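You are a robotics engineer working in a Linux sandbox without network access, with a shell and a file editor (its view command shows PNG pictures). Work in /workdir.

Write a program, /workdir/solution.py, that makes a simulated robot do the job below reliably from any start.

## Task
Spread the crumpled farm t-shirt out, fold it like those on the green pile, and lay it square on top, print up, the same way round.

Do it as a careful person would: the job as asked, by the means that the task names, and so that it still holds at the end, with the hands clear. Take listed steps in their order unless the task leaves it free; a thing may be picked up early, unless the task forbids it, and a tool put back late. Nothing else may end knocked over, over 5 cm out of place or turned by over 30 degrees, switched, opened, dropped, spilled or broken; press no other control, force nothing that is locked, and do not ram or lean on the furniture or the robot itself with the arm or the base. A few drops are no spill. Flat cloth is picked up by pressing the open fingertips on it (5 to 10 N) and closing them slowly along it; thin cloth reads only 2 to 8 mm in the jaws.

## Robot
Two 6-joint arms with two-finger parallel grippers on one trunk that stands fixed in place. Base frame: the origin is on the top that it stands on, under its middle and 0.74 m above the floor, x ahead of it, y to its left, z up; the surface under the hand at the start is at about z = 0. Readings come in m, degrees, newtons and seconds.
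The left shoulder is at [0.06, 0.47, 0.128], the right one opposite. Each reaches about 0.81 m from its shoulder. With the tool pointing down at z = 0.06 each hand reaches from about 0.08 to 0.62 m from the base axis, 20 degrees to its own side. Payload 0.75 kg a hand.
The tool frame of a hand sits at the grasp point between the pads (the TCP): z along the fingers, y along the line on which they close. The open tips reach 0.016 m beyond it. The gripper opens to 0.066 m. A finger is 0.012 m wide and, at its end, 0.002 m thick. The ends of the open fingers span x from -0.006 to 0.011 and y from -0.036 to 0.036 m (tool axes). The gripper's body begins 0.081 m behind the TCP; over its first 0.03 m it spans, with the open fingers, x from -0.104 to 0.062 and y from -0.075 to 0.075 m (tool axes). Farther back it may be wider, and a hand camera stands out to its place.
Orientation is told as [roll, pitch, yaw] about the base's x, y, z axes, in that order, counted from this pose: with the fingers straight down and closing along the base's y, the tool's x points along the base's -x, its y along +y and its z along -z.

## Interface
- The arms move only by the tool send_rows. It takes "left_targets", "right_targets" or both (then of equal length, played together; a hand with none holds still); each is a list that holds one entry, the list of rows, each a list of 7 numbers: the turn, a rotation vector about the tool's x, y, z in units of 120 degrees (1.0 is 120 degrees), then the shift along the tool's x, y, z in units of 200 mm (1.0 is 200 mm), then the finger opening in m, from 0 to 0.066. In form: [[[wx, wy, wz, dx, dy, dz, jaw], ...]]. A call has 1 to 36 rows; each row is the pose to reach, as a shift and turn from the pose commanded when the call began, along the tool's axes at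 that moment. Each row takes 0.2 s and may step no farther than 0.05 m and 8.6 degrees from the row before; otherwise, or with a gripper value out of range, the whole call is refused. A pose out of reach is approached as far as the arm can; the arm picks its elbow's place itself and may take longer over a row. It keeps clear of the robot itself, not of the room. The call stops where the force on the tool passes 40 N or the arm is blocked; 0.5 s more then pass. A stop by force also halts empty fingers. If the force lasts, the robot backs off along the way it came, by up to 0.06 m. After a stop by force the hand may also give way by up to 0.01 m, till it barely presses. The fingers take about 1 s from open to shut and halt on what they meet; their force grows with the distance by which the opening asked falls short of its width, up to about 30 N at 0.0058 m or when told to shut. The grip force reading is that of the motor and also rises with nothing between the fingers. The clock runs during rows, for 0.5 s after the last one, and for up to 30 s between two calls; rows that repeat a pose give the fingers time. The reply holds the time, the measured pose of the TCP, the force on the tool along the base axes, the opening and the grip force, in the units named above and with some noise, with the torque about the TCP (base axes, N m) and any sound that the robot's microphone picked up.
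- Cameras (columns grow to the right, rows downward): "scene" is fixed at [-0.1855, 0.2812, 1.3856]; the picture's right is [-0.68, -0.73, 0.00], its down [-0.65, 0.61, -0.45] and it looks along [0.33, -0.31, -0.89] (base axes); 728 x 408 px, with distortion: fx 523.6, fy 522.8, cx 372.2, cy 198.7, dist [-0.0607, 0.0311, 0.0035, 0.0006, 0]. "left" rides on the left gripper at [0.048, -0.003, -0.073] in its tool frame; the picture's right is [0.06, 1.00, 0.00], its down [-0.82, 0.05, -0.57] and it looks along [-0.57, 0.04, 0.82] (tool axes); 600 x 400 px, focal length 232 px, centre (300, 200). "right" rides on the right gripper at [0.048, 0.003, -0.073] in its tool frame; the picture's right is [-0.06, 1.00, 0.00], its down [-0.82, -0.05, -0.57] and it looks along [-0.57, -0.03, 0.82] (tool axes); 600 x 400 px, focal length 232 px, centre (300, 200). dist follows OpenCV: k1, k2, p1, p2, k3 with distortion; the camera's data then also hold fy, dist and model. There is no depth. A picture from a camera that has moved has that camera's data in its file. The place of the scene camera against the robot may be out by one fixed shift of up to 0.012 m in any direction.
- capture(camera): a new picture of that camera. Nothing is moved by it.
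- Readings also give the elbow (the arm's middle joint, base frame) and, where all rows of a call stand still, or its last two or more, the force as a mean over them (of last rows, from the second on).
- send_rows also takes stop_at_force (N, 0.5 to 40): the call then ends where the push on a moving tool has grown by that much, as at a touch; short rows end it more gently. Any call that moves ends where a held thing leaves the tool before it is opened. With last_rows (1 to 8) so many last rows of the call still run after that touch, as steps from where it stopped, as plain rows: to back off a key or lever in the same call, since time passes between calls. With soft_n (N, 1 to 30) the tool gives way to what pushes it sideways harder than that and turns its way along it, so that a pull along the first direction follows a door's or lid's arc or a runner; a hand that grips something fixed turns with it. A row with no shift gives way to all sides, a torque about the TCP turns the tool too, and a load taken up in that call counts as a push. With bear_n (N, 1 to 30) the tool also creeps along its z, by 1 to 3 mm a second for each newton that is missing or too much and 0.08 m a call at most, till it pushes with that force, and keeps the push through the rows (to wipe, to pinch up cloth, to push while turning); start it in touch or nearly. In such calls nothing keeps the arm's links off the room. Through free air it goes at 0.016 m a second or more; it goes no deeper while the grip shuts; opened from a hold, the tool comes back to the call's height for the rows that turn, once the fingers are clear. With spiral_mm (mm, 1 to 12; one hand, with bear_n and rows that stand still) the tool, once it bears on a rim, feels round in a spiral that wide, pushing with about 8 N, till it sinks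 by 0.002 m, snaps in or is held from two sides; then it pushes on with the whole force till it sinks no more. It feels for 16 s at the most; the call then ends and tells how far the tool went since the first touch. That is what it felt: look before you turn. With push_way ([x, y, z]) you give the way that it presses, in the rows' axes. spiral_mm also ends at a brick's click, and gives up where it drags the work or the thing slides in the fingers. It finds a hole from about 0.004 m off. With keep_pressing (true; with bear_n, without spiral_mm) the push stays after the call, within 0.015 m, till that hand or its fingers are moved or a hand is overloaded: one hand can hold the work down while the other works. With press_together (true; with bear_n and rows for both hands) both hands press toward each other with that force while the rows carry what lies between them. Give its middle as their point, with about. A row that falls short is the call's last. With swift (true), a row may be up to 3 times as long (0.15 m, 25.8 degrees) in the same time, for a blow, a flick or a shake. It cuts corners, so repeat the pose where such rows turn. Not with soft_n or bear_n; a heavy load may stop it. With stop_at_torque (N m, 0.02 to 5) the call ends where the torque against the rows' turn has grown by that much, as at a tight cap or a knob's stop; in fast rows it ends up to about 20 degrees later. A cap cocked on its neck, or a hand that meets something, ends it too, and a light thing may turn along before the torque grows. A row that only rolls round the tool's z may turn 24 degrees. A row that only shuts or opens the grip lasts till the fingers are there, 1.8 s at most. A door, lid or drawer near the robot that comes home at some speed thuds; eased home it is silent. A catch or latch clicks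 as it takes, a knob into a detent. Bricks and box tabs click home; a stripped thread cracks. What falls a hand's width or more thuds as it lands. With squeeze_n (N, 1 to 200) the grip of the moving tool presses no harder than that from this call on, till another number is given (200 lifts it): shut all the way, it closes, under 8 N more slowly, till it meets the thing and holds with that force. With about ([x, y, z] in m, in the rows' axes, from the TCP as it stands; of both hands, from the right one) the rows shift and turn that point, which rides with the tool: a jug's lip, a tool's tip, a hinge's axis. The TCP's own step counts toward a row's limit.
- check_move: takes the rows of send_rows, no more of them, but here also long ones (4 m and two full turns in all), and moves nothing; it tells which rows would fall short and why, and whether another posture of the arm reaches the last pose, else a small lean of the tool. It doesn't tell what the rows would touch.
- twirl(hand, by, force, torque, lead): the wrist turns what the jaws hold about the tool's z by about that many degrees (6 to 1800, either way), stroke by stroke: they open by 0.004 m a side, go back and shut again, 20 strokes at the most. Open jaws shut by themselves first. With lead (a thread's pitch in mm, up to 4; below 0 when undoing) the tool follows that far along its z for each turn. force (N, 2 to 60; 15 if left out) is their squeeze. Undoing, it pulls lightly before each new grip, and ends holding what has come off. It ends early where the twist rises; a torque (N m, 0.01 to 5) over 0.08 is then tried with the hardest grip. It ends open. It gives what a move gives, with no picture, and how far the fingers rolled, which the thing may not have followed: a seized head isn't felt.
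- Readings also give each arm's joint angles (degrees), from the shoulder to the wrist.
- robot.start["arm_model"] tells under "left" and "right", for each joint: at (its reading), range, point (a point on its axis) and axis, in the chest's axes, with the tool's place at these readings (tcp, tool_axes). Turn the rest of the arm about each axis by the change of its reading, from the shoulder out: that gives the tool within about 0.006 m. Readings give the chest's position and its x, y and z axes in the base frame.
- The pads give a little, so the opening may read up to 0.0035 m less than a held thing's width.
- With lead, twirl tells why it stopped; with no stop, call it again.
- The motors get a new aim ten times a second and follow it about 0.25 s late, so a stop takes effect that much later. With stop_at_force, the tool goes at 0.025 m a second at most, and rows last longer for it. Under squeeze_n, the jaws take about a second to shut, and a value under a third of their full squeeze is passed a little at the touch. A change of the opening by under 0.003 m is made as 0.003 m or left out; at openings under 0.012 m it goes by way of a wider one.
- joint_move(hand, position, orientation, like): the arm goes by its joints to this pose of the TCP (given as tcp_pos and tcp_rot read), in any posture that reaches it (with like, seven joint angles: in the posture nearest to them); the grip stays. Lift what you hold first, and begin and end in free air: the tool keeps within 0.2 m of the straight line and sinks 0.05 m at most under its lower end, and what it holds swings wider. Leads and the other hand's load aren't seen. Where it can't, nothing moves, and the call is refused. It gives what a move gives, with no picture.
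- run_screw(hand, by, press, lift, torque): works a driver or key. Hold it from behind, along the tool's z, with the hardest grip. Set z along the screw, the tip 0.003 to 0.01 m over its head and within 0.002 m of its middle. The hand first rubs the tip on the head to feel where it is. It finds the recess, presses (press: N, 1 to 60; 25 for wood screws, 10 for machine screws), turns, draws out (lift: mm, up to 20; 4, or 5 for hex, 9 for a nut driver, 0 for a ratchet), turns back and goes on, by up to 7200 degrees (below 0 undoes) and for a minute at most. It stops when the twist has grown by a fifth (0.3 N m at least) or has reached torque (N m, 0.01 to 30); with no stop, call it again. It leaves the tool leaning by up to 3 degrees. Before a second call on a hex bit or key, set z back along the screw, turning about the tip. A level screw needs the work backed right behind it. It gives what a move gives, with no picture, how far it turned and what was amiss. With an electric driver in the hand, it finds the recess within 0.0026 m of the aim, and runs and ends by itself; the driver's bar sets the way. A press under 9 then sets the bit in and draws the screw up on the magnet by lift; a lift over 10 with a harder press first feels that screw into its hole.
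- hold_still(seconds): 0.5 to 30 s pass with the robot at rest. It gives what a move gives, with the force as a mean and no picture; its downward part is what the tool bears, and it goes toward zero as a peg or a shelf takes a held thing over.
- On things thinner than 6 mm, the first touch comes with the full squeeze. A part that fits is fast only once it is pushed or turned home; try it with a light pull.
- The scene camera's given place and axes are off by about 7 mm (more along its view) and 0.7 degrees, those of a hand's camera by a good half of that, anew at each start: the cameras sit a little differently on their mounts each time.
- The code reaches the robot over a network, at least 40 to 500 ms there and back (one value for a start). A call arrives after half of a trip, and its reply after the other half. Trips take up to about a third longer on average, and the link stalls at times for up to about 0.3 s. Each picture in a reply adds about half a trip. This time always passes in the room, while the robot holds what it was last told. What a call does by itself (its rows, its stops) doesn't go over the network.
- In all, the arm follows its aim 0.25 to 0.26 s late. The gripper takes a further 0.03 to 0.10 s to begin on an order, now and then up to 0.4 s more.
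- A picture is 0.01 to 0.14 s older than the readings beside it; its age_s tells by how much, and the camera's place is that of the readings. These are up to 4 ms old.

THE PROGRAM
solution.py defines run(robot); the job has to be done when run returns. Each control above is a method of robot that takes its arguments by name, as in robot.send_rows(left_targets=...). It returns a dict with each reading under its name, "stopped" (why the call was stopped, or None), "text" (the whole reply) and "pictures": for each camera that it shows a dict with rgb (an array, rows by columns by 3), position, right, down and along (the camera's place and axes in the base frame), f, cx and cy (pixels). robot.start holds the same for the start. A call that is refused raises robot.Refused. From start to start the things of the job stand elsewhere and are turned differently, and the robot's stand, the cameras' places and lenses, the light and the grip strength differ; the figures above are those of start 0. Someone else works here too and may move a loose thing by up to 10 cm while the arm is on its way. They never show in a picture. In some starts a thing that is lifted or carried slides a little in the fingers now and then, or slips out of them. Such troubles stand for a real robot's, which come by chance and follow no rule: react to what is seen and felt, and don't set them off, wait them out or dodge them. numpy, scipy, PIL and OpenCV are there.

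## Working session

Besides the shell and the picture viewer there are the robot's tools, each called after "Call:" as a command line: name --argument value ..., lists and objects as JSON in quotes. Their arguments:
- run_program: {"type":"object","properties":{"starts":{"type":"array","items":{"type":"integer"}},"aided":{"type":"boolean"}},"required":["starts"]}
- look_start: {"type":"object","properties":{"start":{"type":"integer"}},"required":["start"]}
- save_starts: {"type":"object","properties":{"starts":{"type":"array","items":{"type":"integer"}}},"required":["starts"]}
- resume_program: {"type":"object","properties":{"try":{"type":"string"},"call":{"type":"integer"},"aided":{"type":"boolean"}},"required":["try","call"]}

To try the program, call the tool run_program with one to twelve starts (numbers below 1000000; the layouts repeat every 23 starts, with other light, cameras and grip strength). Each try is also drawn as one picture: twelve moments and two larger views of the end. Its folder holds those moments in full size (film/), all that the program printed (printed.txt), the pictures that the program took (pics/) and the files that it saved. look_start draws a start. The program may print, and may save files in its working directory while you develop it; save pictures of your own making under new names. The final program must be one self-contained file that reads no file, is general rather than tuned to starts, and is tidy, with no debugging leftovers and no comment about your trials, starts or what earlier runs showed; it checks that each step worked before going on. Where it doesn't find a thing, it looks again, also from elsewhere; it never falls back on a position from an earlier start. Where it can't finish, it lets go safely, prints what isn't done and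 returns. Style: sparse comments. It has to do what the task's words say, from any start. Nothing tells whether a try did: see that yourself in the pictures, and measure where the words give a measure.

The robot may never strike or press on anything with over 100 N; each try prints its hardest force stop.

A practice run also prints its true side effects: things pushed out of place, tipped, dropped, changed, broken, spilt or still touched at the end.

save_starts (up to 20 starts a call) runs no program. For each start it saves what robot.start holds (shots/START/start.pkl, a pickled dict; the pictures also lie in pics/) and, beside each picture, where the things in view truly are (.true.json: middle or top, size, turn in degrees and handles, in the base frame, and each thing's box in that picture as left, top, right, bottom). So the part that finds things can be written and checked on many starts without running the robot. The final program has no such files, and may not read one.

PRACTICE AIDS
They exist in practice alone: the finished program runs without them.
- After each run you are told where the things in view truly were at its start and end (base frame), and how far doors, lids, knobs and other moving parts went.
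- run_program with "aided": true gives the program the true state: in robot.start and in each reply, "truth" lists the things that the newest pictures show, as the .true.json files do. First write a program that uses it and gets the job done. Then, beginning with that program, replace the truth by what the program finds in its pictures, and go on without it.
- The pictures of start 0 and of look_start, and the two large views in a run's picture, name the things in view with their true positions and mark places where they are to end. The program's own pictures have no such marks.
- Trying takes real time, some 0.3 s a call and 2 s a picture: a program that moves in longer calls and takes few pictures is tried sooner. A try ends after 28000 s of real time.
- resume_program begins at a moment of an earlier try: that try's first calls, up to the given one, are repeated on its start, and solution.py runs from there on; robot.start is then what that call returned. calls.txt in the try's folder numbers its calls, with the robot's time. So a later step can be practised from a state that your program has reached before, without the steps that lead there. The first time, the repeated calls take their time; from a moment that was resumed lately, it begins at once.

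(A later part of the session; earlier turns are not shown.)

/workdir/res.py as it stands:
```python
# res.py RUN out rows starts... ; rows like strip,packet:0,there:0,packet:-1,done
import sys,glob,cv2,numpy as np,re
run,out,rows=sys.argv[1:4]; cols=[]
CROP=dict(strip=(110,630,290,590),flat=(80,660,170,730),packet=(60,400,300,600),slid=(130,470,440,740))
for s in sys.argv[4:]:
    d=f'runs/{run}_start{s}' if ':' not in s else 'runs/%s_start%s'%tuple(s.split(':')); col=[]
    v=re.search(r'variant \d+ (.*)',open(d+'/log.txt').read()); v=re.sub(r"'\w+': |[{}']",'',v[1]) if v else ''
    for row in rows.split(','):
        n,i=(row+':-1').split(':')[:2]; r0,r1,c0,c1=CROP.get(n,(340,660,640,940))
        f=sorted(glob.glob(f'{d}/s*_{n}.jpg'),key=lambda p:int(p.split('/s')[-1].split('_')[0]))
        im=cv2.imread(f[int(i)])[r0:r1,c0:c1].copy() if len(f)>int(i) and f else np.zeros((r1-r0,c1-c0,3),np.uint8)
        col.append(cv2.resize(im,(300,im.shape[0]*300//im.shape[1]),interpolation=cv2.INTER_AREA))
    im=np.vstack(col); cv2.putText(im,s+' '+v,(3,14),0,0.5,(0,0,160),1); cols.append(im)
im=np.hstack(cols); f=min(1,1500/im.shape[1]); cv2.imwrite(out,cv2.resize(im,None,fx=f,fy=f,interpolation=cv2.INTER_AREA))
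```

Call:
run_program --starts '[1,7,8,11,12,14,16,18,19,20,21,22]' --aided true

```text
start 1: the program ran to its end; ended at 341 s after 175 calls; force stops 0; side effects: none; picture: runs/022_start1/film.png
truly, at the start (base frame, m): green farm t-shirt middle [0.152, 0.222, 0.036], its own corners (two of the hem, then the upper outer ends) [[0.139, 0.194, 0.002], [0.144, 0.249, 0.002], [0.115, 0.302, 0.001], [0.206, 0.195, 0.001]], the middle of its top edge [0.131, 0.26, 0.056], 17% lying open; castings tin middle [0.552, -0.46, 0.37], turned -82.0 degrees; castings tin middle [0.544, -0.388, 0.37], turned -83.0 degrees; castings tin middle [0.551, -0.316, 0.37], turned -94.0 degrees; castings tin middle [0.545, -0.244, 0.37], turned -99.0 degrees; castings tin middle [0.551, -0.172, 0.37], turned -91.0 degrees; worm tea bottle middle [0.547, 0.02, 0.395], turned -95.0 degrees; folded green t-shirt middle [0.153, -0.233, 0.031], turned -89.0 degrees; folded green t-shirt middle [0.151, -0.23, 0.01], turned -91.0 degrees; worm tea bottle middle [0.55, -0.04, 0.395], turned -84.0 degrees; worm tea bottle middle [0.546, -0.1, 0.395], turned -82.0 degrees
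truly, at the end (base frame, m): green farm t-shirt middle [0.132, -0.232, 0.056], its own corners (two of the hem, then the upper outer ends) [[0.201, -0.167, 0.045], [0.212, -0.281, 0.045], [0.164, -0.203, 0.071], [0.13, -0.211, 0.057]], the middle of its top edge [0.256, -0.232, 0.043], 27% lying open; castings tin middle [0.552, -0.46, 0.37], turned -82.0 degrees; castings tin middle [0.544, -0.388, 0.37], turned -83.0 degrees; folded green t-shirt middle [0.153, -0.233, 0.031], turned -89.0 degrees; folded green t-shirt middle [0.151, -0.23, 0.01], turned -91.0 degrees; castings tin middle [0.551, -0.316, 0.37], turned -94.0 degrees; castings tin middle [0.545, -0.244, 0.37], turned -99.0 degrees; castings tin middle [0.551, -0.172, 0.37], turned -91.0 degrees
Not done: something sticks out of it; it is not smooth on the pile

start 7: the program ran to its end; ended at 354 s after 182 calls; force stops 0; side effects: none; picture: runs/022_start7/film.png
truly, at the start (base frame, m): green farm t-shirt middle [0.219, 0.185, 0.036], its own corners (two of the hem, then the upper outer ends) [[0.194, 0.168, 0.002], [0.227, 0.213, 0.002], [0.229, 0.273, 0.001], [0.251, 0.134, 0.001]], the middle of its top edge [0.22, 0.229, 0.056], 18% lying open; castings tin middle [0.552, -0.46, 0.37], turned -82.0 degrees; castings tin middle [0.544, -0.388, 0.37], turned -83.0 degrees; castings tin middle [0.551, -0.316, 0.37], turned -94.0 degrees; castings tin middle [0.545, -0.244, 0.37], turned -99.0 degrees; worm tea bottle middle [0.548, 0.14, 0.395], turned -90.0 degrees; castings tin middle [0.551, -0.172, 0.37], turned -91.0 degrees; folded green t-shirt middle [0.153, -0.233, 0.031], turned -89.0 degrees; folded green t-shirt middle [0.151, -0.23, 0.01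], turned -91.0 degrees; worm tea bottle middle [0.549, 0.08, 0.395], turned -99.0 degrees; worm tea bottle middle [0.546, -0.1, 0.395], turned -82.0 degrees
truly, at the end (base frame, m): green farm t-shirt middle [0.137, -0.229, 0.054], its own corners (two of the hem, then the upper outer ends) [[0.222, -0.215, 0.054], [0.174, -0.331, 0.056], [0.185, -0.208, 0.065], [0.16, -0.22, 0.057]], the middle of its top edge [0.265, -0.225, 0.043], 32% lying open; castings tin middle [0.552, -0.46, 0.37], turned -82.0 degrees; castings tin middle [0.544, -0.388, 0.37], turned -83.0 degrees; folded green t-shirt middle [0.153, -0.233, 0.031], turned -89.0 degrees; castings tin middle [0.551, -0.316, 0.37], turned -94.0 degrees; folded green t-shirt middle [0.151, -0.23, 0.01], turned -91.0 degrees; castings tin middle [0.545, -0.244, 0.37], turned -99.0 degrees; castings tin middle [0.551, -0.172, 0.37], turned -91.0 degrees
Not done: its edges are not over the pile's; it is not square on the pile; it is wider than the pile; something sticks out of it

start 8: the program ran to its end; ended at 339 s after 167 calls; force stops 0; side effects: none; picture: runs/022_start8/film.png
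truly, at the start (base frame, m): green farm t-shirt middle [0.15, 0.112, 0.036], its own corners (two of the hem, then the upper outer ends) [[0.125, 0.096, 0.002], [0.158, 0.14, 0.002], [0.161, 0.2, 0.001], [0.182, 0.061, 0.001]], the middle of its top edge [0.152, 0.156, 0.056], 17% lying open; worm tea bottle middle [0.548, 0.14, 0.395], turned -90.0 degrees; worm tea bottle middle [0.549, 0.08, 0.395], turned -99.0 degrees; folded green t-shirt middle [0.153, -0.233, 0.031], turned -89.0 degrees; folded green t-shirt middle [0.151, -0.23, 0.01], turned -91.0 degrees; worm tea bottle middle [0.547, 0.02, 0.395], turned -95.0 degrees; worm tea bottle middle [0.546, -0.1, 0.395], turned -82.0 degrees
truly, at the end (base frame, m): green farm t-shirt middle [0.131, -0.229, 0.055], its own corners (two of the hem, then the upper outer ends) [[0.193, -0.168, 0.052], [0.206, -0.275, 0.049], [0.155, -0.187, 0.072], [0.203, -0.229, 0.048]], the middle of its top edge [0.261, -0.244, 0.043], 29% lying open; folded green t-shirt middle [0.152, -0.233, 0.031], turned -89.0 degrees; folded green t-shirt middle [0.151, -0.229, 0.01], turned -92.0 degrees
The shirt lies folded on the pile.

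start 11: the program ran to its end; ended at 485 s after 238 calls; force stops 1, the hardest at 40 N; side effects: none; picture: runs/022_start11/film.png
truly, at the start (base frame, m): green farm t-shirt middle [0.226, 0.226, 0.036], its own corners (two of the hem, then the upper outer ends) [[0.204, 0.206, 0.002], [0.229, 0.255, 0.002], [0.222, 0.314, 0.001], [0.266, 0.18, 0.001]], the middle of its top edge [0.221, 0.269, 0.056], 17% lying open; castings tin middle [0.552, -0.46, 0.37], turned -82.0 degrees; castings tin middle [0.544, -0.388, 0.37], turned -83.0 degrees; castings tin middle [0.551, -0.316, 0.37], turned -94.0 degrees; castings tin middle [0.545, -0.244, 0.37], turned -99.0 degrees; castings tin middle [0.551, -0.172, 0.37], turned -91.0 degrees; folded green t-shirt middle [0.153, -0.233, 0.031], turned -89.0 degrees; folded green t-shirt middle [0.151, -0.23, 0.01], turned -91.0 degrees; worm tea bottle middle [0.546, -0.1, 0.395], turned -82.0 degrees
truly, at the end (base frame, m): green farm t-shirt middle [0.131, -0.229, 0.055], its own corners (two of the hem, then the upper outer ends) [[0.21, -0.21, 0.052], [0.188, -0.299, 0.056], [0.165, -0.183, 0.081], [0.103, -0.162, 0.051]], the middle of its top edge [0.262, -0.244, 0.044], 29% lying open; castings tin middle [0.552, -0.46, 0.37], turned -82.0 degrees; castings tin middle [0.544, -0.388, 0.37], turned -83.0 degrees; folded green t-shirt middle [0.153, -0.233, 0.031], turned -89.0 degrees; castings tin middle [0.551, -0.316, 0.37], turned -94.0 degrees; folded green t-shirt middle [0.151, -0.23, 0.01], turned -91.0 degrees; castings tin middle [0.545, -0.244, 0.37], turned -99.0 degrees; castings tin middle [0.551, -0.172, 0.37], turned -91.0 degrees
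Not done: it is not smooth on the pile

start 12: the program ran to its end; ended at 443 s after 184 calls; force stops 0; side effects: none; picture: runs/022_start12/film.png
truly, at the start (base frame, m): green farm t-shirt middle [0.166, 0.166, 0.036], its own corners (two of the hem, then the upper outer ends) [[0.16, 0.137, 0.002], [0.152, 0.192, 0.002], [0.111, 0.236, 0.001], [0.225, 0.153, 0.001]], the middle of its top edge [0.136, 0.198, 0.056], 17% lying open; castings tin middle [0.552, -0.46, 0.37], turned -82.0 degrees; castings tin middle [0.544, -0.388, 0.37], turned -83.0 degrees; castings tin middle [0.551, -0.316, 0.37], turned -94.0 degrees; castings tin middle [0.545, -0.244, 0.37], turned -99.0 degrees; castings tin middle [0.551, -0.172, 0.37], turned -91.0 degrees; worm tea bottle middle [0.548, 0.14, 0.395], turned -90.0 degrees; folded green t-shirt middle [0.153, -0.233, 0.031], turned -89.0 degrees; folded green t-shirt middle [0.151, -0.23, 0.01], turned -91.0 degrees; worm tea bottle middle [0.546, -0.1, 0.395], turned -82.0 degrees; worm tea bottle middle [0.549, 0.08, 0.395], turned -99.0 degrees
truly, at the end (base frame, m): green farm t-shirt middle [0.127, -0.223, 0.055], its own corners (two of the hem, then the upper outer ends) [[0.225, -0.17, 0.046], [0.209, -0.267, 0.051], [0.146, -0.185, 0.055], [0.144, -0.224, 0.046]], the middle of its top edge [0.253, -0.233, 0.043], 28% lying open; castings tin middle [0.544, -0.388, 0.37], turned -83.0 degrees; castings tin middle [0.552, -0.46, 0.37], turned -82.0 degrees; folded green t-shirt middle [0.153, -0.233, 0.031], turned -89.0 degrees; castings tin middle [0.551, -0.316, 0.37], turned -94.0 degrees; folded green t-shirt middle [0.151, -0.23, 0.01], turned -91.0 degrees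; castings tin middle [0.545, -0.244, 0.37], turned -99.0 degrees; castings tin middle [0.551, -0.172, 0.37], turned -91.0 degrees
The shirt lies folded on the pile.

start 14: the program ran to its end; ended at 404 s after 181 calls; force stops 0; side effects: none; picture: runs/022_start14/film.png
truly, at the start (base frame, m): green farm t-shirt middle [0.229, 0.176, 0.036], its own corners (two of the hem, then the upper outer ends) [[0.21, 0.153, 0.002], [0.229, 0.205, 0.002], [0.216, 0.263, 0.001], [0.274, 0.135, 0.001]], the middle of its top edge [0.219, 0.218, 0.056], 17% lying open; castings tin middle [0.552, -0.46, 0.37], turned -82.0 degrees; castings tin middle [0.544, -0.388, 0.37], turned -83.0 degrees; castings tin middle [0.551, -0.316, 0.37], turned -94.0 degrees; castings tin middle [0.545, -0.244, 0.37], turned -99.0 degrees; worm tea bottle middle [0.548, 0.14, 0.395], turned -90.0 degrees; castings tin middle [0.551, -0.172, 0.37], turned -91.0 degrees; worm tea bottle middle [0.549, 0.08, 0.395], turned -99.0 degrees; folded green t-shirt middle [0.153, -0.233, 0.031], turned -89.0 degrees; folded green t-shirt middle [0.151, -0.23, 0.01], turned -91.0 degrees; worm tea bottle middle [0.547, 0.02, 0.395], turned -95.0 degrees; worm tea bottle middle [0.546, -0.1, 0.395], turned -82.0 degrees
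truly, at the end (base frame, m): green farm t-shirt middle [0.133, -0.226, 0.057], its own corners (two of the hem, then the upper outer ends) [[0.215, -0.208, 0.05], [0.214, -0.284, 0.058], [0.156, -0.182, 0.074], [0.145, -0.23, 0.047]], the middle of its top edge [0.254, -0.211, 0.043], 26% lying open; castings tin middle [0.552, -0.46, 0.37], turned -82.0 degrees; castings tin middle [0.544, -0.388, 0.37], turned -83.0 degrees; folded green t-shirt middle [0.153, -0.233, 0.031], turned -89.0 degrees; castings tin middle [0.551, -0.316, 0.37], turned -94.0 degrees; folded green t-shirt middle [0.151, -0.23, 0.01], turned -91.0 degrees; castings tin middle [0.545, -0.244, 0.37], turned -99.0 degrees; castings tin middle [0.551, -0.172, 0.37], turned -91.0 degrees
The shirt lies folded on the pile.

start 16: the program ran to its end; ended at 323 s after 171 calls; force stops 0; side effects: none; picture: runs/022_start16/film.png
truly, at the start (base frame, m): green farm t-shirt middle [0.208, 0.131, 0.036], its own corners (two of the hem, then the upper outer ends) [[0.189, 0.108, 0.002], [0.208, 0.16, 0.002], [0.193, 0.218, 0.001], [0.254, 0.091, 0.001]], the middle of its top edge [0.197, 0.173, 0.056], 17% lying open; castings tin middle [0.551, -0.316, 0.37], turned -94.0 degrees; castings tin middle [0.545, -0.244, 0.37], turned -99.0 degrees; worm tea bottle middle [0.548, 0.14, 0.395], turned -90.0 degrees; castings tin middle [0.551, -0.172, 0.37], turned -91.0 degrees; folded green t-shirt middle [0.153, -0.233, 0.031], turned -89.0 degrees; worm tea bottle middle [0.549, 0.08, 0.395], turned -99.0 degrees; folded green t-shirt middle [0.151, -0.23, 0.01], turned -91.0 degrees; worm tea bottle middle [0.546, -0.1, 0.395], turned -82.0 degrees; worm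 tea bottle middle [0.547, 0.02, 0.395], turned -95.0 degrees
truly, at the end (base frame, m): green farm t-shirt middle [0.132, -0.234, 0.055], its own corners (two of the hem, then the upper outer ends) [[0.2, -0.172, 0.049], [0.189, -0.299, 0.055], [0.163, -0.236, 0.053], [0.135, -0.159, 0.057]], the middle of its top edge [0.275, -0.264, 0.042], 32% lying open; castings tin middle [0.551, -0.316, 0.37], turned -94.0 degrees; folded green t-shirt middle [0.151, -0.23, 0.01], turned -91.0 degrees; castings tin middle [0.545, -0.244, 0.37], turned -99.0 degrees; castings tin middle [0.551, -0.172, 0.37], turned -91.0 degrees
Not done: it is not in the middle of the pile

start 18: the program ran to its end; ended at 403 s after 178 calls; force stops 0; side effects: none; picture: runs/022_start18/film.png
truly, at the start (base frame, m): green farm t-shirt middle [0.266, 0.244, 0.036], its own corners (two of the hem, then the upper outer ends) [[0.252, 0.217, 0.002], [0.259, 0.272, 0.002], [0.232, 0.326, 0.001], [0.319, 0.215, 0.001]], the middle of its top edge [0.246, 0.283, 0.056], 17% lying open; folded green t-shirt middle [0.203, -0.233, 0.031], turned -89.0 degrees; folded green t-shirt middle [0.201, -0.23, 0.01], turned -91.0 degrees; worm tea bottle middle [0.598, 0.14, 0.395], turned -90.0 degrees
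truly, at the end (base frame, m): green farm t-shirt middle [0.18, -0.238, 0.056], its own corners (two of the hem, then the upper outer ends) [[0.254, -0.191, 0.057], [0.251, -0.27, 0.047], [0.223, -0.201, 0.075], [0.169, -0.171, 0.062]], the middle of its top edge [0.311, -0.26, 0.043], 27% lying open; folded green t-shirt middle [0.203, -0.233, 0.031], turned -89.0 degrees; folded green t-shirt middle [0.201, -0.229, 0.01], turned -91.0 degrees
Not done: it is not in the middle of the pile; it is not smooth on the pile

start 19: the program ran to its end; ended at 310 s after 127 calls; force stops 0; side effects: none; picture: runs/022_start19/film.png
truly, at the start (base frame, m): green farm t-shirt middle [0.145, 0.22, 0.036], its own corners (two of the hem, then the upper outer ends) [[0.134, 0.192, 0.002], [0.135, 0.248, 0.002], [0.103, 0.298, 0.001], [0.201, 0.197, 0.001]], the middle of its top edge [0.121, 0.257, 0.056], 17% lying open; worm tea bottle middle [0.548, 0.14, 0.395], turned -90.0 degrees; castings tin middle [0.545, -0.244, 0.37], turned -99.0 degrees; worm tea bottle middle [0.549, 0.08, 0.395], turned -99.0 degrees; castings tin middle [0.551, -0.172, 0.37], turned -91.0 degrees; worm tea bottle middle [0.547, 0.02, 0.395], turned -95.0 degrees; folded green t-shirt middle [0.153, -0.233, 0.031], turned -89.0 degrees; folded green t-shirt middle [0.151, -0.23, 0.01], turned -91.0 degrees
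truly, at the end (base frame, m): green farm t-shirt middle [0.274, 0.148, 0.005], its own corners (two of the hem, then the upper outer ends) [[0.475, 0.261, 0.031], [0.488, 0.015, 0.019], [0.148, -0.073, 0.009], [0.145, 0.31, 0.015]], the middle of its top edge [0.087, 0.154, 0.006], 85% lying open; folded green t-shirt middle [0.153, -0.233, 0.031], turned -89.0 degrees; folded green t-shirt middle [0.151, -0.23, 0.01], turned -91.0 degrees; castings tin middle [0.545, -0.244, 0.37], turned -99.0 degrees; castings tin middle [0.551, -0.172, 0.37], turned -91.0 degrees

start 20: the program ran to its end; ended at 371 s after 167 calls; force stops 0; side effects: none; picture: runs/022_start20/film.png
truly, at the start (base frame, m): green farm t-shirt middle [0.255, 0.212, 0.036], its own corners (two of the hem, then the upper outer ends) [[0.234, 0.19, 0.002], [0.256, 0.24, 0.002], [0.245, 0.299, 0.001], [0.298, 0.169, 0.001]], the middle of its top edge [0.246, 0.254, 0.056], 17% lying open; folded green t-shirt middle [0.203, -0.233, 0.031], turned -89.0 degrees; folded green t-shirt middle [0.201, -0.23, 0.01], turned -91.0 degrees; worm tea bottle middle [0.598, 0.14, 0.395], turned -90.0 degrees; castings tin middle [0.601, -0.172, 0.37], turned -91.0 degrees; worm tea bottle middle [0.599, 0.08, 0.395], turned -99.0 degrees
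truly, at the end (base frame, m): green farm t-shirt middle [0.186, -0.23, 0.056], its own corners (two of the hem, then the upper outer ends) [[0.259, -0.181, 0.058], [0.244, -0.275, 0.05], [0.23, -0.185, 0.073], [0.184, -0.219, 0.046]], the middle of its top edge [0.32, -0.241, 0.042], 29% lying open; folded green t-shirt middle [0.203, -0.233, 0.031], turned -89.0 degrees; folded green t-shirt middle [0.201, -0.23, 0.01], turned -91.0 degrees; castings tin middle [0.601, -0.172, 0.37], turned -91.0 degrees
The shirt lies folded on the pile.

start 21: the program ran to its end; ended at 348 s after 169 calls; force stops 0; side effects: none; picture: runs/022_start21/film.png
truly, at the start (base frame, m): green farm t-shirt middle [0.233, 0.218, 0.036], its own corners (two of the hem, then the upper outer ends) [[0.216, 0.193, 0.002], [0.231, 0.246, 0.002], [0.212, 0.303, 0.001], [0.282, 0.181, 0.001]], the middle of its top edge [0.219, 0.259, 0.056], 17% lying open; castings tin middle [0.551, -0.316, 0.37], turned -94.0 degrees; castings tin middle [0.545, -0.244, 0.37], turned -99.0 degrees; worm tea bottle middle [0.548, 0.14, 0.395], turned -90.0 degrees; castings tin middle [0.551, -0.172, 0.37], turned -91.0 degrees; folded green t-shirt middle [0.153, -0.233, 0.031], turned -89.0 degrees; folded green t-shirt middle [0.151, -0.23, 0.01], turned -91.0 degrees; worm tea bottle middle [0.549, 0.08, 0.395], turned -99.0 degrees
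truly, at the end (base frame, m): green farm t-shirt middle [0.134, -0.235, 0.056], its own corners (two of the hem, then the upper outer ends) [[0.197, -0.197, 0.049], [0.207, -0.26, 0.051], [0.187, -0.238, 0.05], [0.144, -0.209, 0.057]], the middle of its top edge [0.263, -0.267, 0.043], 28% lying open; folded green t-shirt middle [0.153, -0.233, 0.031], turned -89.0 degrees; castings tin middle [0.551, -0.316, 0.37], turned -94.0 degrees; folded green t-shirt middle [0.151, -0.23, 0.01], turned -91.0 degrees; castings tin middle [0.545, -0.244, 0.37], turned -99.0 degrees; castings tin middle [0.551, -0.172, 0.37], turned -91.0 degrees
Not done: it is not in the middle of the pile

start 22: the program ran to its end; ended at 407 s after 174 calls; force stops 0; side effects: none; picture: runs/022_start22/film.png
truly, at the start (base frame, m): green farm t-shirt middle [0.269, 0.183, 0.036], its own corners (two of the hem, then the upper outer ends) [[0.248, 0.162, 0.002], [0.272, 0.212, 0.002], [0.263, 0.271, 0.001], [0.311, 0.139, 0.001]], the middle of its top edge [0.262, 0.226, 0.056], 17% lying open; folded green t-shirt middle [0.203, -0.233, 0.031], turned -89.0 degrees; folded green t-shirt middle [0.201, -0.23, 0.01], turned -91.0 degrees; worm tea bottle middle [0.598, 0.14, 0.395], turned -90.0 degrees
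truly, at the end (base frame, m): green farm t-shirt middle [0.183, -0.233, 0.056], its own corners (two of the hem, then the upper outer ends) [[0.23, -0.187, 0.065], [0.252, -0.263, 0.058], [0.249, -0.213, 0.064], [0.168, -0.25, 0.046]], the middle of its top edge [0.309, -0.219, 0.043], 29% lying open; folded green t-shirt middle [0.202, -0.231, 0.031], turned -90.0 degrees; folded green t-shirt middle [0.2, -0.229, 0.01], turned -92.0 degrees
The shirt lies folded on the pile.
```

```bash
cd /workdir; cp solution.py dev/solution_022.py; for s in 1 7 8 11 12 14 16 18 19 20 21 22; do echo "== $s"; awk '/ pic scene/{top=$NF} /^variant|   FLAT|^STRIP|^FAULTS|   HELD|^trouble|^TROUBLE|MISSED|PINCHSTOP/{print} /^PACKET|^DONE/{print $0, "top", top}' runs/022_start$s/log.txt | tr -s ' ' | cut -c1-190; done; python res.py 022 v/a.jpg strip:0,packet:0,packet:1,done:0,done:1 1 7 8 11 12 14;  python res.py 022 v/b.jpg strip:0,packet:0,packet:1,done:0,done:1 16 18 20 21 22
```

```text
== 1
variant 0 {'table': True}
 FLAT 0.43 [[0.325, -0.239], [0.328, 0.237]]
STRIP [0.309 0.144] -3.4 [0.424 0.157]
PACKET [0.439 0.134] 7.7 [0.215 0.172] beyond 0.019 print [ -0.002 -0.013 -10. ] 0.92 fill 1.01 top 0.057)
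FAULTS ['something sticks out of it']
PACKET [0.434 0.134] 7.2 [0.218 0.173] beyond 0.019 print [-0.001 -0.012 -6. ] 0.91 fill 1.01 top 0.047)
 HELD 0.116 {'left': -1, 'right': 3} [0.0085, 0.0063]
DONE 0.89 [-0.003 -0.009 -4. ] box [-0.001 0.002 0.627] [0.22 0.18] out 0.015 far left near right [0.006 0.017 0.007 0.005] top 0.09)
FAULTS ['something sticks out of it', 'it is not smooth on the pile']
DONE 0.87 [-0.006 -0.007 -1. ] box [-0.003 0.002 0.224] [0.222 0.181] out 0.015 far left near right [0.006 0.017 0.009 0.005] top 0.087)
== 7
variant 1 {'table': False}
 FLAT 0.423 [[0.322, -0.231], [0.345, 0.204]]
STRIP [0.327 0.152] 2.5 [0.411 0.165]
PACKET [0.444 0.165] 0.4 [0.227 0.193] beyond 0.007 print [ 0.011 -0.013 -5. ] 0.95 fill 0.96 top 0.044)
FAULTS []
 MISSED 0.0037
 HELD 0.137 {'left': -2, 'right': 14} [0.0051, 0.0049]
DONE 0.95 [ 0.01 -0.004 -2. ] box [0.001 0.004 6.664] [0.23 0.205] out 0.012 far left near right [0.014 0.026 0.008 0.019] top 0.081)
FAULTS ["its edges are not over the pile's", 'it is not square on the pile', 'something sticks out of it']
DONE 0.95 [ 0.008 -0.004 -2. ] box [0. 0.005 6.521] [0.232 0.206] out 0.013 far left near right [0.014 0.026 0.008 0.021] top 0.078)
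== 8
variant 2 {'table': True}
 FLAT 0.431 [[0.33, -0.24], [0.33, 0.197]]
STRIP [0.305 0.126] -2.9 [0.418 0.156]
PACKET [0.462 0.115] 2.3 [0.224 0.171] beyond 0.005 print [ 0.009 -0.021 -3. ] 0.88 fill 0.98 top 0.063)
FAULTS ['its collar is not in the middle']
PACKET [0.457 0.118] 4.0 [0.229 0.17 ] beyond 0.003 print [ 0.006 -0.02 -5. ] 0.92 fill 0.99 top 0.05)
 HELD 0.125 {'left': -1, 'right': -1} [0.0095, 0.0047]
DONE 0.93 [ 0.008 -0.019 -6. ] box [0. 0.003 0.122] [0.229 0.19 ] out 0.007 far left near right [0.013 0.008 0.009 0.008] top 0.096)
FAULTS ['it is not in the middle of the pile']
DONE 0.92 [ 0.007 -0.017 -4. ] box [-0.001 0.003 0.547] [0.229 0.191] out 0.006 far left near right [0.011 0.01 0.011 0.008] top 0.092)
== 11
variant 3 {'table': False}
 FLAT 0.419 [[0.347, -0.192], [0.341, 0.225]]
STRIP [0.307 0.135] 3.7 [0.424 0.157]
PACKET [0.432 0.15 ] 14.4 [0.22 0.172] beyond 0.006 print [ 0.008 -0.013 -12. ] 0.93 fill 0.98 top 0.059)
FAULTS []
 MISSED 0.0036
 PINCHSTOP 0.0252
 HELD 0.123 {'left': 0, 'right': 6} [0.0068, 0.0068]
DONE 0.92 [ 0.007 -0.011 -10. ] box [ 0. 0.001 -0.606] [0.231 0.178] out 0.005 far left near right [0.015 0.003 0.013 0.001] top 0.093)
FAULTS []
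DONE 0.87 [ 0.003 -0.008 -10. ] box [-0.002 0.001 -1.223] [0.232 0.181] out 0.006 far left near right [0.011 0.005 0.017 0.003] top 0.092)
== 12
variant 4 {'table': True}
 FLAT 0.43 [[0.348, -0.194], [0.352, 0.209]]
STRIP [0.303 0.137] 3.1 [0.413 0.155]
PACKET [0.454 0.141] 9.4 [0.217 0.169] beyond 0.004 print [ 0.005 -0.011 -4. ] 0.92 fill 0.98 top 0.057)
FAULTS []
PACKET [0.447 0.144] 9.1 [0.222 0.169] beyond 0.004 print [ 0.003 -0.011 -4. ] 0.93 fill 0.99 top 0.047)
 HELD 0.123 {'left': -1, 'right': 7} [0.0082, 0.0048]
DONE 0.93 [-0. -0.005 -4. ] box [-0.005 0.005 0.866] [0.219 0.18 ] out 0.006 far left near right [0.004 0.009 0.008 0.001] top 0.088)
FAULTS []
trouble the left hand fell short
DONE 0.94 [-0.002 -0.003 -4. ] box [-0.006 0.006 0.794] [0.22 0.179] out 0.008 far left near right [0.004 0.011 0.01 0.001] top 0.085)
== 14
variant 5 {'table': False}
 FLAT 0.43 [[0.344, -0.195], [0.353, 0.201]]
STRIP [0.299 0.146] 0.9 [0.42 0.15]
PACKET [0.438 0.161] -5.7 [0.214 0.176] beyond 0.006 print [ 0.003 -0.009 -4. ] 0.94 fill 0.98 top 0.046)
FAULTS []
 HELD 0.131 {'left': -2, 'right': -1} [0.0066, 0.0074]
DONE 0.93 [ 0.004 -0.003 -1. ] box [-0.004 0.003 1.315] [0.223 0.177] out 0.009 far left near right [ 0.009 0.012 0.009 -0.003] top 0.086)
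FAULTS []
trouble the left hand fell short
DONE 0.93 [ 0.002 -0.002 0. ] box [-0.005 0.003 1.425] [0.222 0.177] out 0.009 far left near right [ 0.009 0.012 0.009 -0.003] top 0.082)
== 16
variant 6 {'table': True}
 MISSED 0.0
 FLAT 0.419 [[0.309, -0.23], [0.349, 0.209]]
STRIP [0.308 0.16 ] 2.2 [0.417 0.17 ]
PACKET [0.441 0.166] 12.2 [0.223 0.185] beyond 0.007 print [ 0.018 -0.035 -3. ] 0.88 fill 0.98 top 0.055)
FAULTS ['its collar is not in the middle']
PACKET [0.438 0.166] 12.4 [0.23 0.183] beyond 0.008 print [ 0.014 -0.033 -3. ] 0.89 fill 0.98 top 0.049)
 HELD 0.132 {'left': -1, 'right': 14} [0.008, 0.0059]
DONE 0.92 [ 0.019 -0.035 -5. ] box [0.006 0.003 1.632] [0.24 0.198] out 0.007 far left near right [0.028 0.017 0.01 0.012] top 0.085)
FAULTS ['it is not in the middle of the pile']
trouble the left hand fell short
DONE 0.93 [ 0.019 -0.035 -6. ] box [0.005 0.004 0.637] [0.242 0.203] out 0.007 far left near right [0.026 0.019 0.01 0.012] top 0.083)
== 18
variant 7 {'table': False}
 MISSED 0.0003
 FLAT 0.425 [[0.333, -0.226], [0.345, 0.209]]
STRIP [0.294 0.118] -2.6 [0.418 0.149]
PACKET [0.441 0.098] 0.1 [0.212 0.169] beyond 0.006 print [ 0.005 -0.022 -2. ] 0.84 fill 0.99 top 0.065)
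FAULTS ['its collar is not in the middle']
 HELD 0.121 {'left': -1, 'right': -1} [0.0086, 0.0069]
DONE 0.85 [ 0.005 -0.025 -3. ] box [ 0.001 -0. -0.957] [0.22 0.197] out 0.005 far left near right [0.01 0.009 0.005 0.013] top 0.092)
FAULTS ['it is not in the middle of the pile', 'it is not smooth on the pile']
DONE 0.86 [ 0.002 -0.024 -5. ] box [-0.001 -0.001 -0.193] [0.222 0.197] out 0.005 far left near right [0.01 0.009 0.007 0.013] top 0.09)
== 19
variant 8 {'table': True}
 FLAT 0.388 [[0.337, -0.227], [0.324, 0.236]]
 FLAT 0.391 [[0.357, -0.19], [0.332, 0.238]]
== 20
variant 9 {'table': False}
 FLAT 0.425 [[0.344, -0.208], [0.35, 0.207]]
STRIP [0.313 0.133] -4.5 [0.413 0.162]
PACKET [0.486 0.128] -4.6 [0.231 0.174] beyond 0.006 print [ 0.012 -0.004 -11. ] 0.95 fill 0.98 top 0.049)
FAULTS []
 HELD 0.13 {'left': -1, 'right': 7} [0.0061, 0.0048]
DONE 0.93 [ 0.014 -0.005 -11. ] box [ 0.005 0.004 -3.313] [0.233 0.186] out 0.006 far left near right [0.022 0.009 0.009 0.004] top 0.083)
FAULTS []
trouble the left hand fell short
DONE 0.92 [ 0.012 -0.002 -11. ] box [ 0.004 0.004 -3.371] [0.234 0.185] out 0.006 far left near right [0.022 0.009 0.011 0.004] top 0.082)
== 21
variant 10 {'table': True}
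 FLAT 0.428 [[0.349, -0.185], [0.323, 0.243]]
STRIP [0.298 0.141] -0.3 [0.425 0.157]
PACKET [0.465 0.138] 6.2 [0.223 0.168] beyond 0.007 print [ 0.009 -0.027 -12. ] 0.94 fill 0.98 top 0.045)
FAULTS ['its collar is not in the middle']
PACKET [0.461 0.138] 4.9 [0.228 0.169] beyond 0.006 print [ 0.005 -0.028 -11. ] 0.94 fill 0.98 top 0.043)
 HELD 0.122 {'left': -2, 'right': 3} [0.0065, 0.0043]
DONE 0.92 [ 0.005 -0.031 -10. ] box [-0. 0.002 -0.628] [0.226 0.196] out 0.006 far left near right [0.017 0.01 0.007 0.008] top 0.086)
FAULTS ['it is not in the middle of the pile']
trouble the left hand fell short
DONE 0.93 [ 0.004 -0.028 -10. ] box [-0.001 0.003 -0.952] [0.227 0.194] out 0.006 far left near right [0.015 0.01 0.009 0.006] top 0.085)
== 22
variant 11 {'table': False}
 FLAT 0.423 [[0.324, -0.238], [0.35, 0.209]]
STRIP [0.307 0.128] -1.5 [0.423 0.154]
PACKET [0.473 0.124] -0.3 [0.217 0.167] beyond 0.006 print [ 0.008 -0. 0. ] 0.93 fill 1.0 top 0.044)
FAULTS []
 HELD 0.12 {'left': -1, 'right': -1} [0.007, 0.0054]
DONE 0.94 [0.008 0.001 3. ] box [ 0. 0.005 -0.46 ] [0.221 0.188] out 0.005 far left near right [0.014 0.01 0.006 0.004] top 0.081)
FAULTS []
trouble the left hand fell short
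DONE 0.94 [0.006 0.002 2. ] box [-0.001 0.004 -0.401] [0.224 0.189] out 0.005 far left near right [0.014 0.01 0.008 0.003] top 0.079)
```

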